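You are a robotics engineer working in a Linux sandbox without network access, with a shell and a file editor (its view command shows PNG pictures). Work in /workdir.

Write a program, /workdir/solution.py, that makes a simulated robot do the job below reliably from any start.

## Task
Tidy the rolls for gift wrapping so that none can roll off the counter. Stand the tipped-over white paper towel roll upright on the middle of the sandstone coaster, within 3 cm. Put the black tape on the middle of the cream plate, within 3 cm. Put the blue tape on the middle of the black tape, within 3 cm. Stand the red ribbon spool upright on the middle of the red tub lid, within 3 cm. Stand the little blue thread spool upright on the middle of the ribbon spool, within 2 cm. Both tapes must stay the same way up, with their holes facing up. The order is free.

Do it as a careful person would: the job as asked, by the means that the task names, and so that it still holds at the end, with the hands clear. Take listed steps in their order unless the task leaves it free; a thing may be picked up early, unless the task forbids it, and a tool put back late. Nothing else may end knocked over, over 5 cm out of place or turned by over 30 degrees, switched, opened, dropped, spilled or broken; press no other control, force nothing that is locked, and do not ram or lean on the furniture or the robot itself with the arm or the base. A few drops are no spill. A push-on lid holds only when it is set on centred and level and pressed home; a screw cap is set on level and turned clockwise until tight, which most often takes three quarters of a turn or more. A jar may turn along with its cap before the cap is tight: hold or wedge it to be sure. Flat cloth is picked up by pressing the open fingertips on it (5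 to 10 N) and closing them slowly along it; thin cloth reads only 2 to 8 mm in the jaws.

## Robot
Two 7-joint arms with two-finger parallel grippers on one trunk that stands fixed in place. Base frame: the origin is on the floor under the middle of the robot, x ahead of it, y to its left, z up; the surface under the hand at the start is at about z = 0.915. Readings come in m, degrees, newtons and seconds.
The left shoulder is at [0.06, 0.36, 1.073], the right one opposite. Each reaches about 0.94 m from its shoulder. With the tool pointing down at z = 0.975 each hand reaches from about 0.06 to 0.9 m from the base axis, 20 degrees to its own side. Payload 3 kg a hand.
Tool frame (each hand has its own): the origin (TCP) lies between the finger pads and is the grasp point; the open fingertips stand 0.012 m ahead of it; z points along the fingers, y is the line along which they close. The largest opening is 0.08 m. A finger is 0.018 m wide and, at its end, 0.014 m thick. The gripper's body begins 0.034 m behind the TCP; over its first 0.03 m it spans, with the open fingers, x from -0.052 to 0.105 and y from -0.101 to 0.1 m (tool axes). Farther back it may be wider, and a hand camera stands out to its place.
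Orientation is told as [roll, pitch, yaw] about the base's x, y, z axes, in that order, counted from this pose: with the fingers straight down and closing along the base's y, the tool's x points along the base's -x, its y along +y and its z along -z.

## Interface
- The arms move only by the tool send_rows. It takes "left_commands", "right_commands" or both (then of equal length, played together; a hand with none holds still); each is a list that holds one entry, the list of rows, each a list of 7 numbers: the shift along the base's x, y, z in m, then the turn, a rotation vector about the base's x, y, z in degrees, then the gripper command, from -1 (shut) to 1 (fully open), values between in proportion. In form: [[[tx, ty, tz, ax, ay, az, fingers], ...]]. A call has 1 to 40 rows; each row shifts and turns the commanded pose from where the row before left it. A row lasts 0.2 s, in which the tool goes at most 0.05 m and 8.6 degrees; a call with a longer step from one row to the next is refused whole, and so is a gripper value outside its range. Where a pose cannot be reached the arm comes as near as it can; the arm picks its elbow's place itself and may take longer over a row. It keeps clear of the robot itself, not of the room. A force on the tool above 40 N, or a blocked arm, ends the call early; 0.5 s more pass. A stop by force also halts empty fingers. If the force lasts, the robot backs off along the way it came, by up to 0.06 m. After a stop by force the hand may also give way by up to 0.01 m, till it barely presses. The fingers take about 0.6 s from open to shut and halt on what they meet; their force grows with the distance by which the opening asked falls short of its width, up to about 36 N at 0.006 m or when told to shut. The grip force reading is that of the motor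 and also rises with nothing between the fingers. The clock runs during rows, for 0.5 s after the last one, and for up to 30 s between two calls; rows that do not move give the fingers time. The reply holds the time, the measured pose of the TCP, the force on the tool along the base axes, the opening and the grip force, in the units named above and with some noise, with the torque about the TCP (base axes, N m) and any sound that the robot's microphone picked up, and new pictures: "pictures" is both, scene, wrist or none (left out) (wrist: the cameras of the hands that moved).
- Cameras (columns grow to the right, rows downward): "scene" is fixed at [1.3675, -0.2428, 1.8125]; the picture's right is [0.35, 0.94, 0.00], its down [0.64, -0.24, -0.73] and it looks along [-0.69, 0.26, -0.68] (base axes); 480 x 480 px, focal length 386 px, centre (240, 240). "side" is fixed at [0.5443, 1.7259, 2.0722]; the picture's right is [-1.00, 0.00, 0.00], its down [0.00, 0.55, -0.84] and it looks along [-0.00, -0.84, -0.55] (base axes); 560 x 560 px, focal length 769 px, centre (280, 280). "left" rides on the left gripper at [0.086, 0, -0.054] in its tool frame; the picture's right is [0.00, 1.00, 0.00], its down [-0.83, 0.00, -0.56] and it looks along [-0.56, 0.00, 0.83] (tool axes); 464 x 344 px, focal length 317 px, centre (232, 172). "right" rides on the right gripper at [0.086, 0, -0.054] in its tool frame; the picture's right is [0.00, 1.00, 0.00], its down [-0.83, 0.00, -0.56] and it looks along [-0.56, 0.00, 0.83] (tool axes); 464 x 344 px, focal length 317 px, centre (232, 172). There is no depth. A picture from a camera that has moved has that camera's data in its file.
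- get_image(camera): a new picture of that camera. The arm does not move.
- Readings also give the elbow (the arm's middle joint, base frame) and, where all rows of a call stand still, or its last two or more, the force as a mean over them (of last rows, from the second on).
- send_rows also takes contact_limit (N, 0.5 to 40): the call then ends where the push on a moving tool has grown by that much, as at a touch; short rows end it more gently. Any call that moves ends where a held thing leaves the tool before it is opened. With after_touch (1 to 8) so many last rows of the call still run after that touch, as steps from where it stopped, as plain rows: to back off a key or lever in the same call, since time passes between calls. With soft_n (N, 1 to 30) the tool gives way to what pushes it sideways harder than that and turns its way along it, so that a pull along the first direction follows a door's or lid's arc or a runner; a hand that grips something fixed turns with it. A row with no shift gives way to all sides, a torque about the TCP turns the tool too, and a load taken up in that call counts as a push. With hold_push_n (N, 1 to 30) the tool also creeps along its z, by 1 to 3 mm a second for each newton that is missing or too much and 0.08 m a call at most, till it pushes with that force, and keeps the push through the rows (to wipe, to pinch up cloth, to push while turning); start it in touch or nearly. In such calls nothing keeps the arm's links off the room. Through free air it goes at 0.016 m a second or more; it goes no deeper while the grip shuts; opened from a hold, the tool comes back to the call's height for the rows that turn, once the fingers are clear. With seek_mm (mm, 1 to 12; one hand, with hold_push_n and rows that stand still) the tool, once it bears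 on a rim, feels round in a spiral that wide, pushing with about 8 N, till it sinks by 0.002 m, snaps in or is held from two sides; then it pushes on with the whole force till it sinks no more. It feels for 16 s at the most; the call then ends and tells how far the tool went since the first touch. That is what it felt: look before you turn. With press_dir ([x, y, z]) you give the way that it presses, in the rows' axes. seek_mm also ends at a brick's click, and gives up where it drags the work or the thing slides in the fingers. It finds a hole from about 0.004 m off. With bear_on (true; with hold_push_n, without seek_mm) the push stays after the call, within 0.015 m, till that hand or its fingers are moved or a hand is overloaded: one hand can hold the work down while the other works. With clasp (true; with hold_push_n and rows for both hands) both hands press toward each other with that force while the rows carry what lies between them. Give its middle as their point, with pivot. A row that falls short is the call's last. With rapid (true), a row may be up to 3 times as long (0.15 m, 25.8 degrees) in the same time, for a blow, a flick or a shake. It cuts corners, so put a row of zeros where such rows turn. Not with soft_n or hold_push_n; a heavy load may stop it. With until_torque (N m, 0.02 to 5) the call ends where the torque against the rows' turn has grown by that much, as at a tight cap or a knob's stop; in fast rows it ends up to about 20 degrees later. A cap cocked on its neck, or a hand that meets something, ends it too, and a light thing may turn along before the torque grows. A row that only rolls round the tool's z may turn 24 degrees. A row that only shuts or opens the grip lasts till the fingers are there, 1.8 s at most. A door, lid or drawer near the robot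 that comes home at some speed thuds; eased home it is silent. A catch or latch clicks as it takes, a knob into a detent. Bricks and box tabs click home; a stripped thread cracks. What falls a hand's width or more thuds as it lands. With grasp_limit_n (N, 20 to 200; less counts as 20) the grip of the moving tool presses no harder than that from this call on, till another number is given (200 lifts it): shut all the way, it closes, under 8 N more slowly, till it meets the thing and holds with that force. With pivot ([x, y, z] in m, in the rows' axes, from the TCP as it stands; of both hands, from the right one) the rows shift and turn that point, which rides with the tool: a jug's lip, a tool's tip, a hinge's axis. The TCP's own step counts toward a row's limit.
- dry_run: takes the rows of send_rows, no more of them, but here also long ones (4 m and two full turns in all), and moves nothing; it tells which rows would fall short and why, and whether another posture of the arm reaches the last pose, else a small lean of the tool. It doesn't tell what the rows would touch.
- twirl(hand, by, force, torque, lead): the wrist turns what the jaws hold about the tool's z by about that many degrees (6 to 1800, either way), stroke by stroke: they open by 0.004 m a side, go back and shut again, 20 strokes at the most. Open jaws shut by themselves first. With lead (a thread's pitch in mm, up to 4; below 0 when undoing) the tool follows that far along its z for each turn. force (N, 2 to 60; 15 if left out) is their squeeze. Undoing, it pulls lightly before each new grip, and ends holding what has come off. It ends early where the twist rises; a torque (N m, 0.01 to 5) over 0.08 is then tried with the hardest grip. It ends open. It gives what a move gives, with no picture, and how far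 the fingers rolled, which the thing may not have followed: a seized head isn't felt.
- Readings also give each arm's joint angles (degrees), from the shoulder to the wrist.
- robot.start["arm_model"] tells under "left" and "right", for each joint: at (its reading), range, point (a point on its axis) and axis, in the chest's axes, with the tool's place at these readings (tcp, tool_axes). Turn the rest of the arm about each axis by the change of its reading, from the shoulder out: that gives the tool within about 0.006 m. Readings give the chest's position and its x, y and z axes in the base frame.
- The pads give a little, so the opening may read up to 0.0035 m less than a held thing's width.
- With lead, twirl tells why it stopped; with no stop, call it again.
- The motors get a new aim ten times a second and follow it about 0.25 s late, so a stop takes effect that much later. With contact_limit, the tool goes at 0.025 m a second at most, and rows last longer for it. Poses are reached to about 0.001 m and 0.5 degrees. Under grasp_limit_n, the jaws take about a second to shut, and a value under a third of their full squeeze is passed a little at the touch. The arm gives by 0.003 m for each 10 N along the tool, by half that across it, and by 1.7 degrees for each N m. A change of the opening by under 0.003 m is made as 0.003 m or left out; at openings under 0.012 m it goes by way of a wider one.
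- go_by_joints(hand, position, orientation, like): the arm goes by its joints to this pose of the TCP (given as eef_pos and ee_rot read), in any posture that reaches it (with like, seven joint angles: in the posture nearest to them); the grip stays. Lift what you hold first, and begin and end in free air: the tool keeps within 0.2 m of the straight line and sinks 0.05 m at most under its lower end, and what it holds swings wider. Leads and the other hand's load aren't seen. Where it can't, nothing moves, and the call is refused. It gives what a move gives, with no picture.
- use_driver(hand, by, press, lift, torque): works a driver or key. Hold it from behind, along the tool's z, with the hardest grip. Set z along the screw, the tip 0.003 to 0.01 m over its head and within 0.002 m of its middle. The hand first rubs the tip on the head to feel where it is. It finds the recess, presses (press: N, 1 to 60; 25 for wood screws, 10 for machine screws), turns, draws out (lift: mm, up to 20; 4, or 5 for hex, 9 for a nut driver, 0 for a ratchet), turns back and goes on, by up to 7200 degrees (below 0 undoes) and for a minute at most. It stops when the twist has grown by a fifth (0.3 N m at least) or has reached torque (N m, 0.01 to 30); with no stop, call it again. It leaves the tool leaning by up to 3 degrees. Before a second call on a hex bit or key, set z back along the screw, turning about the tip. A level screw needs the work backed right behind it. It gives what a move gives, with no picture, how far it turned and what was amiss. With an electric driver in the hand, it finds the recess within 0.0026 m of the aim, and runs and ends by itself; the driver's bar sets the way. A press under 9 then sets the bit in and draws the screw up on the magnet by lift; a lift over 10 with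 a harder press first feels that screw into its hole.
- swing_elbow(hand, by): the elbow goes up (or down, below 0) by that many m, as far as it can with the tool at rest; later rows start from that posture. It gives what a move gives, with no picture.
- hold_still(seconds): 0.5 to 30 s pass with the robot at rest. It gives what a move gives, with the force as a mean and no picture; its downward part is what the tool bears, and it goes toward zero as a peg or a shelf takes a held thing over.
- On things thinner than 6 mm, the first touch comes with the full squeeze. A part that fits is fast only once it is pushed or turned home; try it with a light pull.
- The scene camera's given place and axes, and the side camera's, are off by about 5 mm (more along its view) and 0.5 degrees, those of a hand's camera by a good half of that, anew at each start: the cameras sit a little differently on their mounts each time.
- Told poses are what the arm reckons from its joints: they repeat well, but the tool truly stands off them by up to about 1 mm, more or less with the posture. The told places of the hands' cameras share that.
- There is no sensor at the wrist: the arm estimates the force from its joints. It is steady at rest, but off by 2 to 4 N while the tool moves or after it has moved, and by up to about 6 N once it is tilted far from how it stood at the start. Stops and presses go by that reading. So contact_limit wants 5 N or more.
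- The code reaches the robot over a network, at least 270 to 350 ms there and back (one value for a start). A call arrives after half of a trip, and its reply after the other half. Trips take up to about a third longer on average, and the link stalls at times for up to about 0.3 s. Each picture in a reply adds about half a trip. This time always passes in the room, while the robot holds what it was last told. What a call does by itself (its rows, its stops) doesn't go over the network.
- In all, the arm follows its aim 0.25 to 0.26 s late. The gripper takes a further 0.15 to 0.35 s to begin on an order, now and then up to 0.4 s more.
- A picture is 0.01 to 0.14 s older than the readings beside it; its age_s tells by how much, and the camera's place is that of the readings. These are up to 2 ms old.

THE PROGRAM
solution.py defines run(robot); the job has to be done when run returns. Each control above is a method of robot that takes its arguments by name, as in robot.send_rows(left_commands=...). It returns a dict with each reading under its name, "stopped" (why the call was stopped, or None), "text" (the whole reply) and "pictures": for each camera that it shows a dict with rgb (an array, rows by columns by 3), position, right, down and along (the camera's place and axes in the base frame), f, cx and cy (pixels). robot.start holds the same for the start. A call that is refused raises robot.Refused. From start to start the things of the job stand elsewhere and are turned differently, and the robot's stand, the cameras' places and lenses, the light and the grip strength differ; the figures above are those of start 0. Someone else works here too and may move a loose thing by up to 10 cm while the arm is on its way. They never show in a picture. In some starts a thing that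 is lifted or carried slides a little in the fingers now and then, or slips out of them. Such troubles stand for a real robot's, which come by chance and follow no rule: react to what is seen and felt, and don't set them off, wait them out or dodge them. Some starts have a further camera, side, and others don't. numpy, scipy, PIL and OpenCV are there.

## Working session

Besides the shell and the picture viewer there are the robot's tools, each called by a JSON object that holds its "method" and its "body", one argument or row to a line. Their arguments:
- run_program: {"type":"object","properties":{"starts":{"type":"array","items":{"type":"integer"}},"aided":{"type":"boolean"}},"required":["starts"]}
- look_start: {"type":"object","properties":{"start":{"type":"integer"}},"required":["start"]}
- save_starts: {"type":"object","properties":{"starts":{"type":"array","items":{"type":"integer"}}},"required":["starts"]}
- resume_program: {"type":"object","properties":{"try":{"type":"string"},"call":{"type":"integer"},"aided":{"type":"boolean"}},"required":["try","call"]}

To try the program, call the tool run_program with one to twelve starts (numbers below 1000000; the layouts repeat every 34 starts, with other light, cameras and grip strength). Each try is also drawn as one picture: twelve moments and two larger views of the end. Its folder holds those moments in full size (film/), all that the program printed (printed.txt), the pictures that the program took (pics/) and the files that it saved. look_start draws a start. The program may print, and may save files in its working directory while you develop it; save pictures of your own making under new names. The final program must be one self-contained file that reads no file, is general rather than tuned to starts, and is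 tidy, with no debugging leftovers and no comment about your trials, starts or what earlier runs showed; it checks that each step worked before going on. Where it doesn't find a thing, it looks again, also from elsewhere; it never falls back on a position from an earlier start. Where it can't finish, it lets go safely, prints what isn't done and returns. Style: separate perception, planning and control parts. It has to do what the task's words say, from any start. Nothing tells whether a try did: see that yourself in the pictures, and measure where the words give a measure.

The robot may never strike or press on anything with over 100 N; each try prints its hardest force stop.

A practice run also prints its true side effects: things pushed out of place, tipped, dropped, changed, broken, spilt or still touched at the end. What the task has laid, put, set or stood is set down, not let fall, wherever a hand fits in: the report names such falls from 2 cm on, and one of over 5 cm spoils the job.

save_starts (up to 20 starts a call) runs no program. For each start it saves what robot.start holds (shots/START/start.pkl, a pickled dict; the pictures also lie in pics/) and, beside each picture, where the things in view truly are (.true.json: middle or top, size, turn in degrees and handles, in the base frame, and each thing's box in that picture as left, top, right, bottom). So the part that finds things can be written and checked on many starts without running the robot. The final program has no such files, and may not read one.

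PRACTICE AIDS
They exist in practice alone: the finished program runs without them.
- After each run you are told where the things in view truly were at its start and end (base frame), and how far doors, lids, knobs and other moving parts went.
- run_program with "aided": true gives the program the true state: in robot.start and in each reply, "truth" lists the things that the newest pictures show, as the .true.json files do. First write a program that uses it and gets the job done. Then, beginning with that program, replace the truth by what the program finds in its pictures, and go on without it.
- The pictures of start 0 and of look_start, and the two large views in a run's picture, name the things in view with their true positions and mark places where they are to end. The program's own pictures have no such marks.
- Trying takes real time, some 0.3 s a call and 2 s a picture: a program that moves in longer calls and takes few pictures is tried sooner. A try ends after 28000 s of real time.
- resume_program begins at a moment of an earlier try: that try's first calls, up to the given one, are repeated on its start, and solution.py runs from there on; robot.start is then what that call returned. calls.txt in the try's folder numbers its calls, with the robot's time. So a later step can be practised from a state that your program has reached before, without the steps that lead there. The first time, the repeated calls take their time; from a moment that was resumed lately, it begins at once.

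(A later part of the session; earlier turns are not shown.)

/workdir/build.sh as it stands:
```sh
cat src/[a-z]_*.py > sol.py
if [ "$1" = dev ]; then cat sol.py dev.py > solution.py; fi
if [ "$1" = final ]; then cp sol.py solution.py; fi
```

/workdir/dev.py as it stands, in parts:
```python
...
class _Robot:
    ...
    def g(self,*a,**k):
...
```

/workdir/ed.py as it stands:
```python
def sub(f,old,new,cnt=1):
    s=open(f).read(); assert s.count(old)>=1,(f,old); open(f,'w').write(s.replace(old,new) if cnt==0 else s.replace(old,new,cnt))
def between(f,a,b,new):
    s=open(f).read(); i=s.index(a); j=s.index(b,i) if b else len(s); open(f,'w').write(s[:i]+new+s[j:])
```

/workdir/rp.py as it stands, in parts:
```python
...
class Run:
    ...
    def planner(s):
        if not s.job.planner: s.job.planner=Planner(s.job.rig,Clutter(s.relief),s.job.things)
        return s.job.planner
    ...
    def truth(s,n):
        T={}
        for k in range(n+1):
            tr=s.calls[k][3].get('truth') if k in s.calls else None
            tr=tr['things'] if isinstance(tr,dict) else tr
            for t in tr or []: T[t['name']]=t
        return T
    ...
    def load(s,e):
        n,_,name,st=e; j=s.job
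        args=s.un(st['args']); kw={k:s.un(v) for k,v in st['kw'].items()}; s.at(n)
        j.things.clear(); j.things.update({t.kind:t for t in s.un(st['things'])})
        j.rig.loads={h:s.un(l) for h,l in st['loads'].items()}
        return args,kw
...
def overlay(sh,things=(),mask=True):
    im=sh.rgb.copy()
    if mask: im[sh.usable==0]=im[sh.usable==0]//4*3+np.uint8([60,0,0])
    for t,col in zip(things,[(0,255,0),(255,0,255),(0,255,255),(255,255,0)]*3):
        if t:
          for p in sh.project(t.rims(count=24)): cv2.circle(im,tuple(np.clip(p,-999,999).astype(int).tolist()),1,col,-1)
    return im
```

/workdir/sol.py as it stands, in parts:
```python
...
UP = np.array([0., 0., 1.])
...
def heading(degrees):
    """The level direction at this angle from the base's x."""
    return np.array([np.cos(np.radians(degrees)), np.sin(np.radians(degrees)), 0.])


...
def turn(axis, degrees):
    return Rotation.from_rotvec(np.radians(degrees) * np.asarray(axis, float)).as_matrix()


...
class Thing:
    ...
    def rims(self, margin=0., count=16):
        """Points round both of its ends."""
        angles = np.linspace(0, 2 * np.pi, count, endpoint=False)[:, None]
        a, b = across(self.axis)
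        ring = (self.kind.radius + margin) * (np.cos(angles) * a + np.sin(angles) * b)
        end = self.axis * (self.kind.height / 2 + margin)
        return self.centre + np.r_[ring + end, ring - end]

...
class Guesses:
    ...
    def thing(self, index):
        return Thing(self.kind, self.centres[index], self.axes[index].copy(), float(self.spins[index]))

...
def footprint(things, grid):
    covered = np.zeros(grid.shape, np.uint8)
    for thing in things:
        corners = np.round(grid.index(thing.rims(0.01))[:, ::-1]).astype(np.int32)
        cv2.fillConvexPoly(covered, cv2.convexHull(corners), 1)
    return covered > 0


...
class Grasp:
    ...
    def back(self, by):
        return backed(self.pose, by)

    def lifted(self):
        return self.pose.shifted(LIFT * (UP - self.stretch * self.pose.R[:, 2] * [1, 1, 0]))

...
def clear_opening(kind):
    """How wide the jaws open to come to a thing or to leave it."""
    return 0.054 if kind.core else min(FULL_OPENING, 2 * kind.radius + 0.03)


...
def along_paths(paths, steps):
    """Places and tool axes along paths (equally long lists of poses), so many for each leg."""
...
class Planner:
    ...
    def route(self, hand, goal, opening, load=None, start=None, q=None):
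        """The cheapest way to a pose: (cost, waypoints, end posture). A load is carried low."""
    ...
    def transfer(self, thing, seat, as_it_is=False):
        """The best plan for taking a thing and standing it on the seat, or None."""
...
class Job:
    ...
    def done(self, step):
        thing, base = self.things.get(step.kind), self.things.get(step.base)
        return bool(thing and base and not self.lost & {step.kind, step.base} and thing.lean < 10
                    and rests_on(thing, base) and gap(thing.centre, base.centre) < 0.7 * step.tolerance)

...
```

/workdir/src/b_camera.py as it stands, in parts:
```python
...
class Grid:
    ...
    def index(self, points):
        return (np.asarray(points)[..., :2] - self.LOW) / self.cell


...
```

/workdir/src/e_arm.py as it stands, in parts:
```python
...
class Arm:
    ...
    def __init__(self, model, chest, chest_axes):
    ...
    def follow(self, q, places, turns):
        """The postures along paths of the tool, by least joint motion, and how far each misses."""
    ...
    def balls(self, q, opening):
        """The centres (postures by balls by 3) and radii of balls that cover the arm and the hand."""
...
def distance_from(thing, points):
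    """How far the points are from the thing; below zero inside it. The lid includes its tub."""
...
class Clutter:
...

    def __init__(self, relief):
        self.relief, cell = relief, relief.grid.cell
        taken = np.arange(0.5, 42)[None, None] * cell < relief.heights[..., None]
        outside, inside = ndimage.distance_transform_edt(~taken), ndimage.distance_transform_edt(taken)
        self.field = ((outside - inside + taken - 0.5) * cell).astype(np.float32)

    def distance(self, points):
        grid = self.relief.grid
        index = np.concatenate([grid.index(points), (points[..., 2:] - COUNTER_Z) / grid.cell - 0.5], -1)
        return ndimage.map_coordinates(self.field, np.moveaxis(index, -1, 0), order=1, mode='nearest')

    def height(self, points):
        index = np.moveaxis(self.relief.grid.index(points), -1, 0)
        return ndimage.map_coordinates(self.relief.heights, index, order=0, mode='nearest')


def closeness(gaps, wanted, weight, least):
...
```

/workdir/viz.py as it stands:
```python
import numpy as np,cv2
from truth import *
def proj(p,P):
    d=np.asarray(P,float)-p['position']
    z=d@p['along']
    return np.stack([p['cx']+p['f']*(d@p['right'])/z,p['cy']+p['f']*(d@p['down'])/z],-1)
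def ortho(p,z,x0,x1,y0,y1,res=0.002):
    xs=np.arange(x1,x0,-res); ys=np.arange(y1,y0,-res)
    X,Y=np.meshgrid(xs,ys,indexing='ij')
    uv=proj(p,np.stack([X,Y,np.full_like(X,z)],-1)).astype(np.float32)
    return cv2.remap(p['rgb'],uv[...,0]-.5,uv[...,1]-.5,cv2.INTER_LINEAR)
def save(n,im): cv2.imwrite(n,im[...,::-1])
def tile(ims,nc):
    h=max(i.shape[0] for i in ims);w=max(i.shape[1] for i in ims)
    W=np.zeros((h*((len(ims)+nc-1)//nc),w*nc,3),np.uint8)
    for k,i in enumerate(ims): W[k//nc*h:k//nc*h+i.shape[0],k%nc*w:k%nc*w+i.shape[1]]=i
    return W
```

{"method": "run_program", "body": {
  "starts": [116,117,118,119,120,121,122,123,124,126,127,128],
  "aided": true
}}

```text
start 116: the program ran to its end; ended at 416 s after 216 calls; force stops 0; side effects: none; picture: runs/013_start116/film.png
truly, at the start (base frame, m): paper towel roll middle [0.769, -0.378, 0.951], turned 76.0 degrees; sandstone coaster middle [0.501, -0.181, 0.918], turned -78.0 degrees; duct tape middle [0.325, -0.151, 0.939], turned 109.0 degrees; side plate middle [0.337, 0.111, 0.924], turned -74.0 degrees; masking tape middle [0.493, 0.324, 0.927], turned 180.0 degrees; ribbon spool middle [0.517, 0.459, 0.935], turned -122.0 degrees; food tub lid middle [0.769, 0.54, 1.013], turned 125.0 degrees; thread spool middle [0.32, 0.618, 0.931], turned -9.0 degrees; gift box lid middle [0.592, 0.059, 1.174], turned -72.0 degrees; pink gift box middle [0.592, 0.059, 1.118], turned -72.0 degrees; gift box lid middle [0.588, 0.055, 1.038], turned -81.0 degrees; pink gift box middle [0.588, 0.055, 0.981], turned -81.0 degrees; cake candles pack middle [0.756, 0.01, 1.008], turned -84.0 degrees; treat bags pack middle [0.805, -0.02, 1.02], turned -76.0 degrees; ribbed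 tumbler middle [0.55, -0.388, 0.989], turned -14.0 degrees; streamers pack middle [0.807, 0.141, 1.036], turned -90.0 degrees
truly, at the end (base frame, m): paper towel roll middle [0.505, -0.182, 1.062], turned 149.0 degrees; sandstone coaster middle [0.501, -0.181, 0.918], turned -78.0 degrees; duct tape middle [0.34, 0.116, 0.947], turned 174.0 degrees; side plate middle [0.337, 0.111, 0.924], turned -73.0 degrees; masking tape middle [0.338, 0.11, 0.983], turned 151.0 degrees; ribbon spool middle [0.768, 0.541, 1.038], turned -107.0 degrees; food tub lid middle [0.769, 0.54, 1.013], turned 125.0 degrees; thread spool middle [0.769, 0.54, 1.074], turned -14.0 degrees; ribbed tumbler middle [0.305, -0.685, 1.001], turned -47.0 degrees; ribbed tumbler middle [0.55, -0.388, 0.989], turned -14.0 degrees
truly, parts that move: outlet reset button slides from 0 (shut) to 4 (open) mm: 0 at the start, 0 to 0 on the way, 0 at the end
73 s: the black tape is not where it was
Done: the black tape upright on the middle of the plate
Done: the blue tape upright on the middle of the black tape
Done: the ribbon spool upright on the middle of the tub lid
Done: the thread spool upright on the middle of the ribbon spool
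Done: the paper towel roll upright on the middle of the coaster

start 117: the program ran to its end; ended at 379 s after 201 calls; force stops 0; side effects: none; picture: runs/013_start117/film.png
truly, at the start (base frame, m): paper towel roll middle [0.919, -0.428, 0.951], turned 76.0 degrees; sandstone coaster middle [0.675, -0.236, 0.918], turned 167.0 degrees; duct tape middle [0.496, -0.195, 0.939], turned -10.0 degrees; side plate middle [0.466, 0.096, 0.924], turned -86.0 degrees; masking tape middle [0.64, 0.339, 0.927], turned -151.0 degrees; ribbon spool middle [0.419, 0.249, 0.935], turned 96.0 degrees; food tub lid middle [0.879, 0.461, 1.013], turned 150.0 degrees; thread spool middle [0.531, 0.545, 0.931], turned -105.0 degrees; gift box lid middle [0.742, 0.009, 1.174], turned -72.0 degrees; pink gift box middle [0.742, 0.009, 1.118], turned -72.0 degrees; gift box lid middle [0.738, 0.005, 1.038], turned -81.0 degrees; pink gift box middle [0.738, 0.005, 0.981], turned -81.0 degrees; ribbed tumbler middle [0.7, -0.438, 0.989], turned -14.0 degrees; cake candles pack middle [0.906, -0.04, 1.008], turned -84.0 degrees
truly, at the end (base frame, m): paper towel roll middle [0.675, -0.24, 1.062], turned 29.0 degrees; sandstone coaster middle [0.675, -0.236, 0.918], turned 167.0 degrees; duct tape middle [0.466, 0.095, 0.946], turned 33.0 degrees; side plate middle [0.466, 0.096, 0.924], turned -86.0 degrees; masking tape middle [0.464, 0.094, 0.982], turned 180.0 degrees; ribbon spool middle [0.879, 0.46, 1.038], turned -174.0 degrees; food tub lid middle [0.879, 0.461, 1.013], turned 150.0 degrees; thread spool middle [0.877, 0.46, 1.074], turned -150.0 degrees; ribbed tumbler middle [0.455, -0.735, 1.001], turned -47.0 degrees
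truly, parts that move: end cabinet drawer slides from 0 (shut) to 420 (open) mm: 0 at the start, 0 to 0 on the way, 0 at the end
Done: the black tape upright on the middle of the plate
Done: the blue tape upright on the middle of the black tape
Done: the ribbon spool upright on the middle of the tub lid
Done: the thread spool upright on the middle of the ribbon spool
Done: the paper towel roll upright on the middle of the coaster

start 118: the program ran to its end; ended at 379 s after 201 calls; force stops 0; side effects: none; picture: runs/013_start118/film.png
truly, at the start (base frame, m): paper towel roll middle [0.769, -0.378, 0.951], turned 76.0 degrees; sandstone coaster middle [0.532, -0.165, 0.918], turned 14.0 degrees; duct tape middle [0.342, -0.172, 0.939], turned -91.0 degrees; side plate middle [0.377, 0.064, 0.924], turned 17.0 degrees; masking tape middle [0.495, 0.39, 0.927], turned -97.0 degrees; ribbon spool middle [0.354, 0.314, 0.935], turned 93.0 degrees; food tub lid middle [0.773, 0.498, 1.013], turned 64.0 degrees; thread spool middle [0.499, 0.518, 0.931], turned -139.0 degrees; gift box lid middle [0.592, 0.059, 1.174], turned -72.0 degrees; pink gift box middle [0.592, 0.059, 1.118], turned -72.0 degrees; gift box lid middle [0.588, 0.055, 1.038], turned -81.0 degrees; cake candles pack middle [0.756, 0.01, 1.008], turned -84.0 degrees; treat bags pack middle [0.805, -0.02, 1.02], turned -76.0 degrees; pink gift box middle [0.588, 0.055, 0.981], turned -81.0 degrees; paper straws pack middle [0.87, -0.005, 1.041], turned -94.0 degrees; streamers pack middle [0.807, 0.14, 1.036], turned -90.0 degrees
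truly, at the end (base frame, m): paper towel roll middle [0.533, -0.162, 1.062], turned 136.0 degrees; sandstone coaster middle [0.532, -0.165, 0.918], turned 14.0 degrees; duct tape middle [0.377, 0.063, 0.946], turned -34.0 degrees; side plate middle [0.377, 0.064, 0.924], turned 17.0 degrees; masking tape middle [0.378, 0.065, 0.982], turned -142.0 degrees; ribbon spool middle [0.772, 0.499, 1.038], turned -162.0 degrees; food tub lid middle [0.773, 0.498, 1.013], turned 64.0 degrees; thread spool middle [0.772, 0.498, 1.074], turned 176.0 degrees; ribbed tumbler middle [0.305, -0.685, 1.001], turned -47.0 degrees; ribbed tumbler middle [0.55, -0.388, 0.989], turned -14.0 degrees
truly, parts that move: outlet reset button slides from 0 (shut) to 4 (open) mm: 0 at the start, 0 to 0 on the way, 0 at the end; end cabinet drawer slides from 0 (shut) to 420 (open) mm: 0 at the start, 0 to 0 on the way, 0 at the end
Done: the black tape upright on the middle of the plate
Done: the blue tape upright on the middle of the black tape
Done: the ribbon spool upright on the middle of the tub lid
Done: the thread spool upright on the middle of the ribbon spool
Done: the paper towel roll upright on the middle of the coaster

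start 119: the program ran to its end; ended at 382 s after 213 calls; force stops 0; side effects: none; picture: runs/013_start119/film.png
truly, at the start (base frame, m): paper towel roll middle [0.919, -0.428, 0.951], turned 76.0 degrees; sandstone coaster middle [0.554, -0.336, 0.918], turned -63.0 degrees; duct tape middle [0.6, -0.16, 0.939], turned 80.0 degrees; side plate middle [0.499, 0.084, 0.924], turned -109.0 degrees; masking tape middle [0.731, 0.317, 0.927], turned 180.0 degrees; ribbon spool middle [0.439, 0.487, 0.935], turned -172.0 degrees; food tub lid middle [0.837, 0.504, 1.013], turned 41.0 degrees; thread spool middle [0.604, 0.414, 0.931], turned 27.0 degrees; gift box lid middle [0.742, 0.009, 1.174], turned -72.0 degrees; pink gift box middle [0.742, 0.009, 1.118], turned -72.0 degrees; gift box lid middle [0.738, 0.005, 1.038], turned -81.0 degrees; pink gift box middle [0.738, 0.005, 0.981], turned -81.0 degrees; ribbed tumbler middle [0.7, -0.438, 0.989], turned -14.0 degrees; food tub middle [0.837, 0.504, 0.961], turned 41.0 degrees
truly, at the end (base frame, m): paper towel roll middle [0.554, -0.341, 1.062], turned 14.0 degrees; sandstone coaster middle [0.554, -0.336, 0.918], turned -63.0 degrees; duct tape middle [0.499, 0.084, 0.946], turned 140.0 degrees; side plate middle [0.499, 0.084, 0.924], turned -109.0 degrees; masking tape middle [0.501, 0.082, 0.982], turned 164.0 degrees; ribbon spool middle [0.837, 0.504, 1.038], turned -142.0 degrees; food tub lid middle [0.837, 0.504, 1.013], turned 41.0 degrees; thread spool middle [0.836, 0.503, 1.074], turned 43.0 degrees; ribbed tumbler middle [0.455, -0.735, 1.001], turned -47.0 degrees
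truly, parts that move: end cabinet drawer slides from 0 (shut) to 420 (open) mm: 0 at the start, 0 to 0 on the way, 0 at the end
210 s: the thread spool is not where it was
Done: the black tape upright on the middle of the plate
Done: the blue tape upright on the middle of the black tape
Done: the ribbon spool upright on the middle of the tub lid
Done: the thread spool upright on the middle of the ribbon spool
Done: the paper towel roll upright on the middle of the coaster

start 120: the program ran to its end; ended at 388 s after 201 calls; force stops 0; side effects: none; picture: runs/013_start120/film.png
truly, at the start (base frame, m): paper towel roll middle [0.819, -0.478, 0.951], turned 76.0 degrees; sandstone coaster middle [0.596, -0.243, 0.918], turned 84.0 degrees; duct tape middle [0.416, -0.277, 0.939], turned 125.0 degrees; side plate middle [0.449, -0.032, 0.924], turned 82.0 degrees; masking tape middle [0.55, 0.279, 0.927], turned 33.0 degrees; ribbon spool middle [0.355, 0.428, 0.935], turned 0.0 degrees; food tub lid middle [0.839, 0.477, 1.013], turned 160.0 degrees; thread spool middle [0.511, 0.552, 0.931], turned 134.0 degrees; gift box lid middle [0.642, -0.041, 1.174], turned -72.0 degrees; pink gift box middle [0.642, -0.041, 1.118], turned -72.0 degrees; gift box lid middle [0.638, -0.045, 1.038], turned -81.0 degrees; pink gift box middle [0.638, -0.045, 0.981], turned -81.0 degrees; food tub middle [0.839, 0.477, 0.961], turned 160.0 degrees; cake candles pack middle [0.806, -0.09, 1.008], turned -84.0 degrees; balloons pack middle [0.82, 0.17, 1.024], turned -100.0 degrees; end cabinet drawer middle [0.532, 0.403, 0.778], slid to 0.0 (shut 0.0, open 0.42)
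truly, at the end (base frame, m): paper towel roll middle [0.594, -0.24, 1.062], turned 31.0 degrees; sandstone coaster middle [0.596, -0.243, 0.918], turned 84.0 degrees; duct tape middle [0.447, -0.031, 0.946], turned 170.0 degrees; side plate middle [0.449, -0.031, 0.924], turned 82.0 degrees; masking tape middle [0.449, -0.03, 0.982], turned -10.0 degrees; ribbon spool middle [0.838, 0.475, 1.038], turned -91.0 degrees; food tub lid middle [0.839, 0.477, 1.013], turned 160.0 degrees; thread spool middle [0.839, 0.475, 1.074], turned 30.0 degrees; ribbed tumbler middle [0.6, -0.488, 0.989], turned -14.0 degrees
truly, parts that move: end cabinet drawer slides from 0 (shut) to 420 (open) mm: 0 at the start, 0 to 0 on the way, 0 at the end
Done: the black tape upright on the middle of the plate
Done: the blue tape upright on the middle of the black tape
Done: the ribbon spool upright on the middle of the tub lid
Done: the thread spool upright on the middle of the ribbon spool
Done: the paper towel roll upright on the middle of the coaster

start 121: the program ran to its end; ended at 370 s after 202 calls; force stops 0; side effects: none; picture: runs/013_start121/film.png
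truly, at the start (base frame, m): paper towel roll middle [0.819, -0.478, 0.951], turned 76.0 degrees; sandstone coaster middle [0.437, -0.431, 0.918], turned -126.0 degrees; duct tape middle [0.388, -0.102, 0.939], turned -15.0 degrees; side plate middle [0.396, 0.091, 0.924], turned -1.0 degrees; masking tape middle [0.546, 0.268, 0.927], turned -179.0 degrees; ribbon spool middle [0.331, 0.317, 0.935], turned 106.0 degrees; food tub lid middle [0.76, 0.413, 1.013], turned -77.0 degrees; thread spool middle [0.442, 0.354, 0.931], turned 95.0 degrees; gift box lid middle [0.642, -0.041, 1.174], turned -72.0 degrees; pink gift box middle [0.642, -0.041, 1.118], turned -72.0 degrees; gift box lid middle [0.638, -0.045, 1.038], turned -81.0 degrees; pink gift box middle [0.638, -0.045, 0.981], turned -81.0 degrees; cake candles pack middle [0.806, -0.09, 1.008], turned -84.0 degrees; treat bags pack middle [0.855, -0.12, 1.02], turned -76.0 degrees; ribbed tumbler middle [0.6, -0.488, 0.989], turned -14.0 degrees; balloons pack middle [0.82, 0.17, 1.024], turned -100.0 degrees
truly, at the end (base frame, m): paper towel roll middle [0.434, -0.431, 1.062], turned -91.0 degrees; sandstone coaster middle [0.437, -0.431, 0.918], turned -126.0 degrees; duct tape middle [0.395, 0.089, 0.946], turned 28.0 degrees; side plate middle [0.396, 0.091, 0.924], turned 0.0 degrees; masking tape middle [0.394, 0.089, 0.982], turned 166.0 degrees; ribbon spool middle [0.759, 0.412, 1.038], turned 45.0 degrees; food tub lid middle [0.76, 0.413, 1.013], turned -77.0 degrees; thread spool middle [0.758, 0.412, 1.074], turned 110.0 degrees; ribbed tumbler middle [0.6, -0.488, 0.989], turned -14.0 degrees
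Done: the black tape upright on the middle of the plate
Done: the blue tape upright on the middle of the black tape
Done: the ribbon spool upright on the middle of the tub lid
Done: the thread spool upright on the middle of the ribbon spool
Done: the paper towel roll upright on the middle of the coaster

start 122: the program ran to its end; ended at 424 s after 219 calls; force stops 0; side effects: none; picture: runs/013_start122/film.png
truly, at the start (base frame, m): paper towel roll middle [0.869, -0.478, 0.951], turned 76.0 degrees; sandstone coaster middle [0.57, -0.199, 0.918], turned -52.0 degrees; duct tape middle [0.48, -0.424, 0.939], turned -90.0 degrees; side plate middle [0.449, 0.041, 0.924], turned -69.0 degrees; masking tape middle [0.668, 0.13, 0.927], turned 6.0 degrees; ribbon spool middle [0.636, 0.397, 0.935], turned -71.0 degrees; food tub lid middle [0.826, 0.425, 1.013], turned 11.0 degrees; thread spool middle [0.424, 0.419, 0.931], turned -104.0 degrees; gift box lid middle [0.692, -0.041, 1.174], turned -72.0 degrees; pink gift box middle [0.692, -0.041, 1.118], turned -72.0 degrees; ribbed tumbler middle [0.65, -0.488, 0.989], turned -14.0 degrees; gift box lid middle [0.688, -0.045, 1.038], turned -81.0 degrees; pink gift box middle [0.688, -0.045, 0.981], turned -81.0 degrees; balloons pack middle [0.87, 0.17, 1.024], turned -100.0 degrees; cake candles pack middle [0.856, -0.09, 1.008], turned -84.0 degrees; treat bags pack middle [0.905, -0.12, 1.02], turned -76.0 degrees
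truly, at the end (base frame, m): paper towel roll middle [0.569, -0.2, 1.062], turned 44.0 degrees; sandstone coaster middle [0.57, -0.199, 0.918], turned -52.0 degrees; duct tape middle [0.448, 0.044, 0.946], turned -30.0 degrees; side plate middle [0.449, 0.041, 0.924], turned -69.0 degrees; masking tape middle [0.718, 0.098, 0.927], turned 2.0 degrees; ribbon spool middle [0.828, 0.426, 1.038], turned -56.0 degrees; food tub lid middle [0.826, 0.425, 1.013], turned 11.0 degrees; thread spool middle [0.825, 0.426, 1.074], turned 151.0 degrees
120 s: the blue tape is not where it was
132 s: there is no way to move the blue tape
144 s: there is no way to move the blue tape
158 s: there is no way to move the blue tape
172 s: there is no way to move the blue tape
186 s: there is no way to move the blue tape
200 s: there is no way to move the blue tape
215 s: there is no way to move the blue tape
Done: the black tape upright on the middle of the plate
NOT done: the blue tape upright on the middle of the black tape
Done: the ribbon spool upright on the middle of the tub lid
Done: the thread spool upright on the middle of the ribbon spool
Done: the paper towel roll upright on the middle of the coaster

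start 123: the program ran to its end; ended at 367 s after 201 calls; force stops 0; side effects: none; picture: runs/013_start123/film.png
truly, at the start (base frame, m): paper towel roll middle [0.869, -0.428, 0.951], turned 76.0 degrees; sandstone coaster middle [0.513, -0.47, 0.918], turned -178.0 degrees; duct tape middle [0.487, -0.245, 0.939], turned -50.0 degrees; side plate middle [0.446, 0.207, 0.924], turned -3.0 degrees; masking tape middle [0.66, 0.301, 0.927], turned 14.0 degrees; ribbon spool middle [0.51, 0.503, 0.935], turned -160.0 degrees; food tub lid middle [0.788, 0.523, 1.013], turned -58.0 degrees; thread spool middle [0.558, 0.405, 0.931], turned -109.0 degrees; gift box lid middle [0.692, 0.009, 1.174], turned -72.0 degrees; pink gift box middle [0.692, 0.009, 1.118], turned -72.0 degrees; gift box lid middle [0.688, 0.005, 1.038], turned -81.0 degrees; pink gift box middle [0.688, 0.005, 0.981], turned -81.0 degrees; cake candles pack middle [0.856, -0.04, 1.008], turned -84.0 degrees; ribbed tumbler middle [0.65, -0.438, 0.989], turned -14.0 degrees; treat bags pack middle [0.905, -0.07, 1.02], turned -76.0 degrees
truly, at the end (base frame, m): paper towel roll middle [0.514, -0.469, 1.062], turned -42.0 degrees; sandstone coaster middle [0.513, -0.47, 0.918], turned -178.0 degrees; duct tape middle [0.447, 0.207, 0.946], turned 26.0 degrees; side plate middle [0.446, 0.207, 0.924], turned -3.0 degrees; masking tape middle [0.447, 0.207, 0.982], turned 30.0 degrees; ribbon spool middle [0.789, 0.524, 1.038], turned -161.0 degrees; food tub lid middle [0.788, 0.523, 1.013], turned -58.0 degrees; thread spool middle [0.789, 0.525, 1.074], turned -94.0 degrees; ribbed tumbler middle [0.405, -0.735, 1.001], turned -47.0 degrees
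Done: the black tape upright on the middle of the plate
Done: the blue tape upright on the middle of the black tape
Done: the ribbon spool upright on the middle of the tub lid
Done: the thread spool upright on the middle of the ribbon spool
Done: the paper towel roll upright on the middle of the coaster

start 124: the program ran to its end; ended at 466 s after 241 calls; force stops 0; side effects: none; picture: runs/013_start124/film.png
truly, at the start (base frame, m): paper towel roll middle [0.869, -0.428, 0.951], turned 76.0 degrees; sandstone coaster middle [0.685, -0.231, 0.918], turned 176.0 degrees; duct tape middle [0.412, -0.27, 0.939], turned 171.0 degrees; side plate middle [0.448, 0.067, 0.924], turned -90.0 degrees; masking tape middle [0.671, 0.449, 0.927], turned 175.0 degrees; ribbon spool middle [0.413, 0.413, 0.935], turned -142.0 degrees; food tub lid middle [0.848, 0.476, 1.013], turned 154.0 degrees; thread spool middle [0.542, 0.27, 0.931], turned -179.0 degrees; gift box lid middle [0.692, 0.009, 1.174], turned -72.0 degrees; pink gift box middle [0.692, 0.009, 1.118], turned -72.0 degrees; gift box lid middle [0.688, 0.005, 1.038], turned -81.0 degrees; pink gift box middle [0.688, 0.005, 0.981], turned -81.0 degrees; cake candles pack middle [0.856, -0.04, 1.008], turned -84.0 degrees; treat bags pack middle [0.905, -0.07, 1.02], turned -76.0 degrees; streamers pack middle [0.907, 0.091, 1.036], turned -90.0 degrees; paper straws pack middle [0.97, -0.055, 1.041], turned -94.0 degrees
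truly, at the end (base frame, m): paper towel roll middle [0.683, -0.228, 1.062], turned 15.0 degrees; sandstone coaster middle [0.685, -0.231, 0.918], turned 176.0 degrees; duct tape middle [0.448, 0.069, 0.946], turned -126.0 degrees; side plate middle [0.448, 0.067, 0.924], turned -90.0 degrees; masking tape middle [0.449, 0.067, 0.982], turned 120.0 degrees; ribbon spool middle [0.849, 0.476, 1.038], turned 142.0 degrees; food tub lid middle [0.848, 0.476, 1.013], turned 155.0 degrees; thread spool middle [0.847, 0.475, 1.074], turned 106.0 degrees; ribbed tumbler middle [0.405, -0.735, 1.001], turned -47.0 degrees
truly, parts that move: end cabinet drawer slides from 0 (shut) to 420 (open) mm: 0 at the start, 0 to 0 on the way, 0 at the end
131 s: the blue tape slipped
175 s: the blue tape slipped
Done: the black tape upright on the middle of the plate
Done: the blue tape upright on the middle of the black tape
Done: the ribbon spool upright on the middle of the tub lid
Done: the thread spool upright on the middle of the ribbon spool
Done: the paper towel roll upright on the middle of the coaster

start 126: the program ran to its end; ended at 397 s after 213 calls; force stops 0; side effects: none; picture: runs/013_start126/film.png
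truly, at the start (base frame, m): paper towel roll middle [0.769, -0.378, 0.951], turned 76.0 degrees; sandstone coaster middle [0.564, -0.131, 0.918], turned -10.0 degrees; duct tape middle [0.358, -0.194, 0.939], turned -3.0 degrees; side plate middle [0.316, 0.07, 0.924], turned 4.0 degrees; masking tape middle [0.321, 0.29, 0.927], turned 104.0 degrees; ribbon spool middle [0.373, 0.455, 0.935], turned -46.0 degrees; food tub lid middle [0.687, 0.576, 1.013], turned -52.0 degrees; thread spool middle [0.491, 0.421, 0.931], turned 53.0 degrees; gift box lid middle [0.592, 0.059, 1.174], turned -72.0 degrees; pink gift box middle [0.592, 0.059, 1.118], turned -72.0 degrees; gift box lid middle [0.588, 0.055, 1.038], turned -81.0 degrees; pink gift box middle [0.588, 0.055, 0.981], turned -81.0 degrees; cake candles pack middle [0.756, 0.01, 1.008], turned -84.0 degrees; treat bags pack middle [0.805, -0.02, 1.02], turned -76.0 degrees; food tub middle [0.687, 0.576, 0.961], turned -52.0 degrees; streamers pack middle [0.807, 0.141, 1.036], turned -90.0 degrees
truly, at the end (base frame, m): paper towel roll middle [0.56, -0.133, 1.062], turned 120.0 degrees; sandstone coaster middle [0.564, -0.131, 0.918], turned -10.0 degrees; duct tape middle [0.317, 0.07, 0.946], turned 86.0 degrees; side plate middle [0.316, 0.07, 0.924], turned 4.0 degrees; masking tape middle [0.316, 0.069, 0.982], turned 60.0 degrees; ribbon spool middle [0.688, 0.575, 1.038], turned -77.0 degrees; food tub lid middle [0.687, 0.576, 1.013], turned -51.0 degrees; thread spool middle [0.687, 0.576, 1.074], turned 68.0 degrees; ribbed tumbler middle [0.305, -0.685, 1.001], turned -47.0 degrees; ribbed tumbler middle [0.55, -0.388, 0.989], turned -14.0 degrees
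truly, parts that move: outlet reset button slides from 0 (shut) to 4 (open) mm: 0 at the start, 0 to 0 on the way, 0 at the end
67 s: the black tape is not where it was
Done: the black tape upright on the middle of the plate
Done: the blue tape upright on the middle of the black tape
Done: the ribbon spool upright on the middle of the tub lid
Done: the thread spool upright on the middle of the ribbon spool
Done: the paper towel roll upright on the middle of the coaster

start 127: the program ran to its end; ended at 394 s after 202 calls; force stops 0; side effects: none; picture: runs/013_start127/film.png
truly, at the start (base frame, m): paper towel roll middle [0.819, -0.378, 0.951], turned 76.0 degrees; sandstone coaster middle [0.459, -0.362, 0.918], turned -107.0 degrees; duct tape middle [0.524, -0.191, 0.939], turned -63.0 degrees; side plate middle [0.395, 0.108, 0.924], turned 159.0 degrees; masking tape middle [0.545, 0.439, 0.927], turned -148.0 degrees; ribbon spool middle [0.407, 0.456, 0.935], turned 110.0 degrees; food tub lid middle [0.808, 0.528, 1.013], turned -66.0 degrees; thread spool middle [0.365, 0.53, 0.931], turned -158.0 degrees; gift box lid middle [0.642, 0.059, 1.174], turned -72.0 degrees; pink gift box middle [0.642, 0.059, 1.118], turned -72.0 degrees; gift box lid middle [0.638, 0.055, 1.038], turned -81.0 degrees; pink gift box middle [0.638, 0.055, 0.981], turned -81.0 degrees; cake candles pack middle [0.806, 0.01, 1.008], turned -84.0 degrees; treat bags pack middle [0.855, -0.02, 1.02], turned -76.0 degrees; balloons pack middle [0.82, 0.27, 1.024], turned -100.0 degrees; ribbed tumbler middle [0.6, -0.388, 0.989], turned -14.0 degrees
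truly, at the end (base frame, m): paper towel roll middle [0.459, -0.365, 1.062], turned -76.0 degrees; sandstone coaster middle [0.459, -0.362, 0.918], turned -107.0 degrees; duct tape middle [0.394, 0.106, 0.946], turned -20.0 degrees; side plate middle [0.395, 0.108, 0.924], turned 159.0 degrees; masking tape middle [0.395, 0.107, 0.982], turned -170.0 degrees; ribbon spool middle [0.809, 0.528, 1.038], turned -11.0 degrees; food tub lid middle [0.808, 0.528, 1.013], turned -66.0 degrees; thread spool middle [0.81, 0.53, 1.074], turned 96.0 degrees; ribbed tumbler middle [0.355, -0.685, 1.001], turned -47.0 degrees; ribbed tumbler middle [0.6, -0.388, 0.989], turned -14.0 degrees
truly, parts that move: outlet test button slides from 0 (shut) to 2 (open) mm: -0 at the start, -0 to -0 on the way, -0 at the end; outlet reset button slides from 0 (shut) to 4 (open) mm: 0 at the start, 0 to 0 on the way, 0 at the end
Done: the black tape upright on the middle of the plate
Done: the blue tape upright on the middle of the black tape
Done: the ribbon spool upright on the middle of the tub lid
Done: the thread spool upright on the middle of the ribbon spool
Done: the paper towel roll upright on the middle of the coaster

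start 128: the program ran to its end; ended at 378 s after 201 calls; force stops 0; side effects: none; picture: runs/013_start128/film.png
truly, at the start (base frame, m): paper towel roll middle [0.869, -0.378, 0.951], turned 76.0 degrees; sandstone coaster middle [0.56, -0.096, 0.918], turned -111.0 degrees; duct tape middle [0.402, -0.199, 0.939], turned 55.0 degrees; side plate middle [0.436, 0.109, 0.924], turned -9.0 degrees; masking tape middle [0.534, 0.383, 0.927], turned 150.0 degrees; ribbon spool middle [0.385, 0.411, 0.935], turned -135.0 degrees; food tub lid middle [0.771, 0.578, 1.013], turned -42.0 degrees; thread spool middle [0.384, 0.545, 0.931], turned -78.0 degrees; gift box lid middle [0.692, 0.059, 1.174], turned -72.0 degrees; pink gift box middle [0.692, 0.059, 1.118], turned -72.0 degrees; gift box lid middle [0.688, 0.055, 1.038], turned -81.0 degrees; pink gift box middle [0.688, 0.055, 0.981], turned -81.0 degrees; cake candles pack middle [0.856, 0.01, 1.008], turned -84.0 degrees; ribbed tumbler middle [0.65, -0.388, 0.989], turned -14.0 degrees; food tub middle [0.771, 0.578, 0.961], turned -42.0 degrees; treat bags pack middle [0.905, -0.02, 1.02], turned -76.0 degrees
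truly, at the end (base frame, m): paper towel roll middle [0.558, -0.099, 1.062], turned 59.0 degrees; sandstone coaster middle [0.56, -0.096, 0.918], turned -111.0 degrees; duct tape middle [0.436, 0.107, 0.946], turned 126.0 degrees; side plate middle [0.436, 0.109, 0.924], turned -9.0 degrees; masking tape middle [0.435, 0.108, 0.982], turned 120.0 degrees; ribbon spool middle [0.772, 0.577, 1.038], turned 166.0 degrees; food tub lid middle [0.771, 0.578, 1.013], turned -42.0 degrees; thread spool middle [0.772, 0.577, 1.074], turned -167.0 degrees; ribbed tumbler middle [0.405, -0.685, 1.001], turned -47.0 degrees
Done: the black tape upright on the middle of the plate
Done: the blue tape upright on the middle of the black tape
Done: the ribbon spool upright on the middle of the tub lid
Done: the thread spool upright on the middle of the ribbon spool
Done: the paper towel roll upright on the middle of the coaster
```

```bash
cd /workdir && grep -v "^ *[0-9.]*   #" runs/013_start122/log.txt | sed -n '/attempt blue/,$p' | cut -c1-200 | head -24; echo; grep -h "confirm.*False" runs/013_*/log.txt | cut -c1-200; cat > t_v.py <<'E'
from rp import *
r=Run('013',122)
e=[e for e in r.states if e[2]=='find' and e[3]['args'][0][1]=='blue tape' and e[0]>30][0]
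a,kw=r.load(e); ims=[overlay(s) for s in a[1]]
H=r.relief.heights; g=r.relief.grid
im=cv2.applyColorMap(np.clip(H/0.3*255,0,255).astype(np.uint8),cv2.COLORMAP_JET)[...,::-1]
k=16; i0,j0=g.index([0.55,-0.15]).astype(int); im=cv2.resize(im[i0:i0+45,j0:j0+55],None,fx=k,fy=k,interpolation=cv2.INTER_NEAREST)
c=(g.index([0.718,0.098])-[i0,j0]+0.5)*k; cv2.circle(im,(int(c[1]),int(c[0])),int(5.6*k),(255,255,255),1);cv2.circle(im,(int(c[1]),int(c[0])),int(4.1*k),(255,255,255),1)
T=r.truth(30)
for n,t in T.items():
    if 'box' in n or 'pan' in n: print(n,t['centre'],t['size'],t['yaw'])
save('v.png',tile(ims,2)); save('v1.png',im[::-1,::-1].copy())
E
python t_v.py
```

```text
  96.1 attempt blue tape
 108.7   transfer blue tape (447 45 970) -> <plan 15 left g(691 171 932)(0 -15 -30) r(480 78 987)(0 -15 -45)> 2.6s
 108.7 pick left blue tape 
 115.1   track blue tape [le59] -> <blue tape (667 130 928) l0 b0 q0.98 w0.83 err(-1 0 0) t0> 0.0s
 117.3   track blue tape [le61] -> <blue tape (716 99 927) l0 b0 q0.99 w0.67 err(-2 1 0) t0> 0.0s
 117.3   track blue tape [le62] -> <blue tape (716 99 927) l0 b0 q0.99 w0.66 err(-2 1 0) t0> 0.0s
 120.0 SETBACK in pick the blue tape is not where it was
 120.0 attempt blue tape
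 120.0 find_again blue tape
 120.0   viewpoint left blue tape -> <(557 141 1287)(24 18 -76)> 0.2s
 123.2   viewpoint left blue tape -> <(656 465 1327)(-0 -13 -81)> 0.2s
 126.8   find blue tape [le65 le67] -> <blue tape (718 99 928) l0 b0 q1.00 w1.67 err(-0 1 0) t0> 0.0s
 126.8   look_closely blue tape [le65 le67] -> None 0.0s
 131.8   transfer blue tape (447 45 970) -> None 0.1s
 131.8 move_aside <blue tape (718 99 928) l0 b0 q1.00 w1.67 err(-0 1 0) t0> (582 72 937)
 131.8   transfer blue tape (580 230 915) -> None 0.1s
 131.8   transfer blue tape (460 270 915) -> None 0.1s
 131.8   transfer blue tape (430 -150 915) -> None 0.1s
 131.8 SETBACK in move_aside there is no way to move the blue tape
 131.8 attempt blue tape
 131.8 find_again blue tape
 131.8   viewpoint left blue tape -> <(590 164 1296)(-0 7 -27)> 0.2s
 135.5   viewpoint left blue tape -> <(656 465 1327)(-0 -13 -80)> 0.2s
 139.2   find blue tape [le71 le73] -> <blue tape (718 98 928) l0 b0 q0.99 w1.66 err(-0 0 0) t0> 0.0s

gift box lid [0.692, -0.041, 1.174] [0.128, 0.128, 0.028] -72.0
pink gift box [0.692, -0.041, 1.118] [0.121, 0.121, 0.133] -72.0
```

View /workdir/v.png

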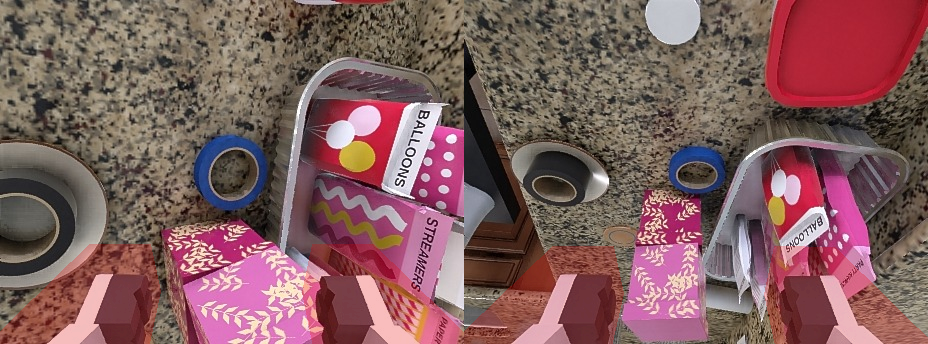

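View /workdir/v1.png

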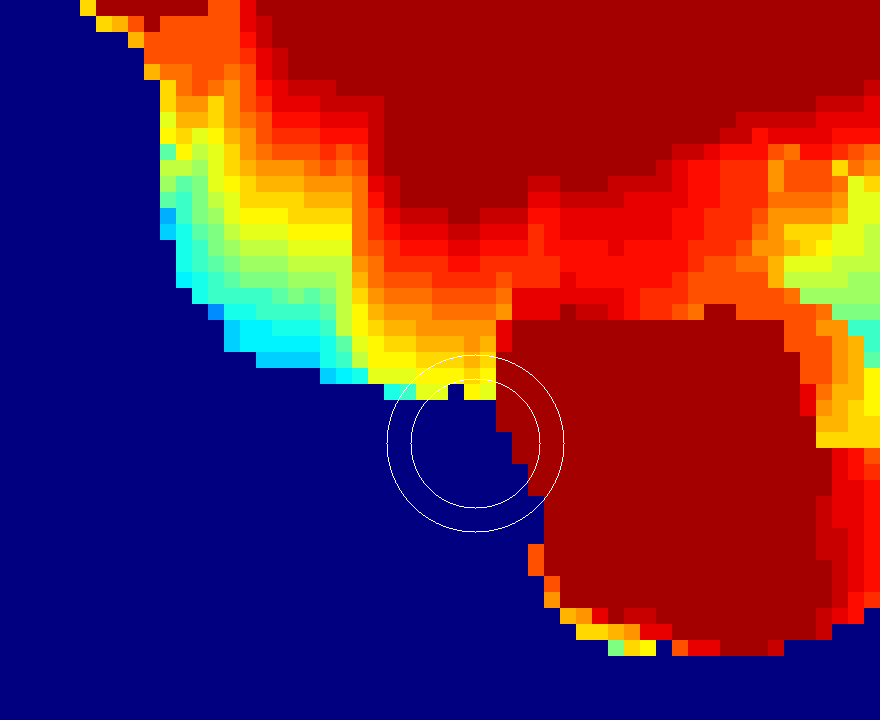

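```bash
cd /workdir && cat t_dist.py | head -50; echo ------; cat t_rel2.py | head -60
```

```text
from rp import *
import re
for d in sorted(glob.glob('runs/00[789]_start*')):
    last={}; out=[]; w={}
    with open(d+'/log.pkl','rb') as f:
        while True:
            try: e=pickle.load(f)
            except EOFError: break
            if e[1] in('state','setup'): continue
            if 'left_eef_pos' in e[3]: R=e[3]
            if R['left_grasp_force']>10 or R['right_grasp_force']>10:
                for nm in list(last):
                    if min(np.linalg.norm(np.array(R[h+'_eef_pos'])-last[nm]) for h in HANDS if R[h+'_grasp_force']>10)<0.06 and nm in ('duct tape','masking tape','ribbon spool','thread spool','paper towel roll'): w[nm]=1
            t=e[3].get('truth'); t=t['things'] if isinstance(t,dict) else t
            for x in t or []:
                nm=x['name']
                if nm not in TN.values(): continue
                c=np.array(x['centre'])
                if nm in last and nm not in w and gap(c,last[nm])>0.004: out.append('%s %.0f'%(nm[:9],1000*gap(c,last[nm])))
                last[nm]=c
    if out: print(d[5:],out)
------
from t_rel import *
import os
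def truth_points(r):
    T={}; boxes={}
    for n,e in r.calls.items():
        tr=e[3].get('truth'); tr=tr['things'] if isinstance(tr,dict) else tr
        for t in tr or []:
            if 'size' in t and any(k in t['name'] for k in ('gift','tumbler','glass','pack')): boxes[(t['name'],round(t['centre'][2],2),round(t['centre'][1],1))]=t
    up=[t for t in boxes.values() if t['name']=='pink gift box' and t['centre'][2]>1.1][0]['centre']
    a=np.linspace(0,2*np.pi,80); c=np.array([up[0]+.222,up[1]+.066])
    pan=np.c_[c[0]+np.sign(np.cos(a))*.066+.08*np.cos(a),c[1]+np.sign(np.sin(a))*.173+.08*np.sin(a),a*0+1.0]
    pan=np.r_[pan,[[c[0]-.146,c[1]+y,1.0] for y in np.linspace(-.17,.17,18)]]
    P={'pan':pan,'box':[],'glass':[],'pack':[]}
    for t in boxes.values():
        s=np.array(t['size'])/2
        if 'tumbler' in t['name'] or 'glass' in t['name']:
            if t['centre'][1]>-0.7: P['glass']+=list(t['centre']+np.c_[s[1]*np.cos(a),s[1]*np.sin(a),a*0+s[2]])
        elif 'gift' in t['name']: P['box']+=[t['centre']+turn(UP,t['yaw'])@(s*[x,y,1]) for x in(-1,0,1) for y in(-1,0,1)]
        else: P['pack']+=[t['centre']+turn(UP,t['yaw'])@(s*[x,0,1]) for x in(-1,0,1)]
    return {k:np.array(v) for k,v in P.items()}
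def all_runs():
    seen={}
    for d in sorted(glob.glob('runs/00[789]_start*')):
        run,st=d[5:].split('_start'); seen[int(st)]=run
    return [(run,st) for st,run in sorted(seen.items())]
if __name__=='__main__':
    ims=[]
    for run,st in all_runs()[int(sys.argv[1])::int(sys.argv[2])]:
        r=Run(run,st); shots,things=survey(r); P=truth_points(r)
        R=Relief(shots,things); s=''
        for rel in (r.relief,R):
            C=Clutter(rel); s+=' | '+' '.join('%s %3.0f'%(k,1000*C.distance(v).max()) for k,v in P.items() if len(v))
        print(run,st,s); ims.append(col(R.heights,2))
        pickle.dump({k:v for k,v in vars(R).items() if k!='grid'},open(r.d+'/relief.pkl','wb'))
    save(f'v{sys.argv[1]}.png',tile(ims,4))
```

```bash
cd /workdir && cat > /tmp/e.py <<'E'
import sys; sys.path.insert(0,'/workdir')
from ed import *
f='src/e_arm.py'
between(f,"    def __init__(self, relief):","    def distance(self",'''    def __init__(self, relief):
        self.relief, self.field = relief, None
        self.field = self.distances(relief.heights)

    def distances(self, heights):
        cell = self.relief.grid.cell
        taken = np.arange(0.5, 42)[None, None] * cell < heights[..., None]
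        outside, inside = ndimage.distance_transform_edt(~taken), ndimage.distance_transform_edt(taken)
        return ((outside - inside + taken - 0.5) * cell).astype(np.float32)

    def doubt(self, thing):
        """The relief errs on the safe side, so it counts less where a thing has turned out to stand."""
        cleared = self.relief.heights * ~footprint([thing], self.relief.grid)
        self.field = (self.field + np.maximum(self.field, self.distances(cleared))) / 2

''')
sub(f,"        self.relief, self.field = relief, None\n","        self.relief = relief\n")
E
python /tmp/e.py; sh build.sh dev; cat > t_mc.py <<'E'
"""Move things to random free places and see whether there is a plan, and how near it truly comes."""
from rp import *
def true_room(r):
    up=[t for n,e in r.calls.items() if n<20 for t in (lambda tr:tr['things'] if isinstance(tr,dict) else tr or [])(e[3].get('truth')) if t['name']=='gift box lid' and t['centre'][2]>1.1][0]['centre']
    o=np.array([up[0],up[1],0])
    def box(p,c,s,yaw):
        q=np.abs((p-c)@turn(UP,yaw))-np.array(s)/2
        return np.linalg.norm(np.maximum(q,0),axis=-1)+np.minimum(q.max(axis=-1),0)
    def d(p):
        out=[box(p,o+[0,0,1.118],[.121,.121,.133],-72),box(p,o+[0,0,1.174],[.128,.128,.028],-72),box(p,o+[-.004,-.004,.981],[.121,.121,.133],-81),box(p,o+[-.004,-.004,1.038],[.128,.128,.028],-81)]
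        q=np.abs(p[...,:2]-(o[:2]+[.222,.066]))-[.066,.173]
        rr=np.linalg.norm(np.maximum(q,0),axis=-1)+np.minimum(q.max(axis=-1),0)-.08
        dz=p[...,2]-1.0
        out.append(np.where(dz>0,np.hypot(np.maximum(rr,0),dz),np.where(rr*.43+dz*.9>0,np.hypot(rr,dz),(rr-dz*.47)*.9)))
        out.append(np.hypot(np.maximum(rr+.04,0),np.maximum(p[...,2]-1.12,0)))
        for c,R,h in(([-.042,-.447],.045,1.063),([-.287,-.744],.045,1.087)):
            out.append(np.hypot(np.maximum(np.linalg.norm(p[...,:2]-o[:2]-c,axis=-1)-R,0),np.maximum(p[...,2]-h,0)))
        return np.min(out,axis=0)
    return d
def true_gap(r,P,plan,thing,d):
    arm=r.job.rig.arms[plan.hand]; g=plan.grasp
    _,_,q=P.route(plan.hand,g.back(g.look_from),clear_opening(thing.kind))
    qs=arm.follow(q[None],*along_paths([[g.back(g.look_from),g.pose,g.lifted()]],(5,2)))[0][0]
    c,rad=arm.balls(qs,clear_opening(thing.kind)); return (d(c)-rad).min()
if __name__=='__main__':
  rng=np.random.default_rng(int(sys.argv[1]))
  for dd in sorted(glob.glob('runs/01[23]_*'))[int(sys.argv[1])::2]:
    run,st=dd[5:].split('_start'); r=Run(run,int(st)); d=true_room(r); P=r.planner(); F=P.clutter.field.copy(); done=set()
    for e in r.states:
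        if e[2]!='transfer': continue
        a,kw=r.load(e); t0=a[0]
        if t0.kind in done: continue
        done.add(t0.kind); cand=[]
        for k in range(60):
            t=replace(t0,centre=t0.centre+rng.uniform(.05,.1)*heading(rng.uniform(0,360)))
            pts=np.concatenate([t.rims()*(1-u)+np.roll(t.rims(),16,axis=0)*u for u in (0,.25,.5)])
            c=min(d(pts).min(),d(pts*[1,1,0]+UP*1.0).min()+.01,*[distance_from(o,pts).min() for o in r.job.things.values() if o.kind is not t.kind])
            if c>.01 and pts[:,0].min()>r.relief.front-.01: cand.append((c,t))
        cand.sort(key=lambda x:x[0])
        for c,t in cand[:1]+cand[3:4]:
            if c>.04: continue
            r.job.things[t.kind]=t; P.clutter.field=F; s=''
            for k in range(4):
                plan=P.transfer(t,a[1])
                if plan: break
                P.clutter.doubt(t)
            print(dd[5:],t.kind.name,t.centre[:2],'gap %.0f'%(1000*c),'doubts',k,plan and 'cost %.0f true %.0f'%(plan.cost,1000*true_gap(r,P,plan,t,d)),flush=True)
        P.clutter.field=F
E
timeout 560 python t_mc.py 0 > o0.txt 2>&1 & timeout 560 python t_mc.py 1 > o1.txt 2>&1; wait; cat o0.txt o1.txt | wc -l; cat o0.txt o1.txt | awk '!/doubts 0/ || $NF<12'
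```

```text
174
012_start73 blue tape [0.648 0.11 ] gap 24 doubts 0 cost 122 true 11
```

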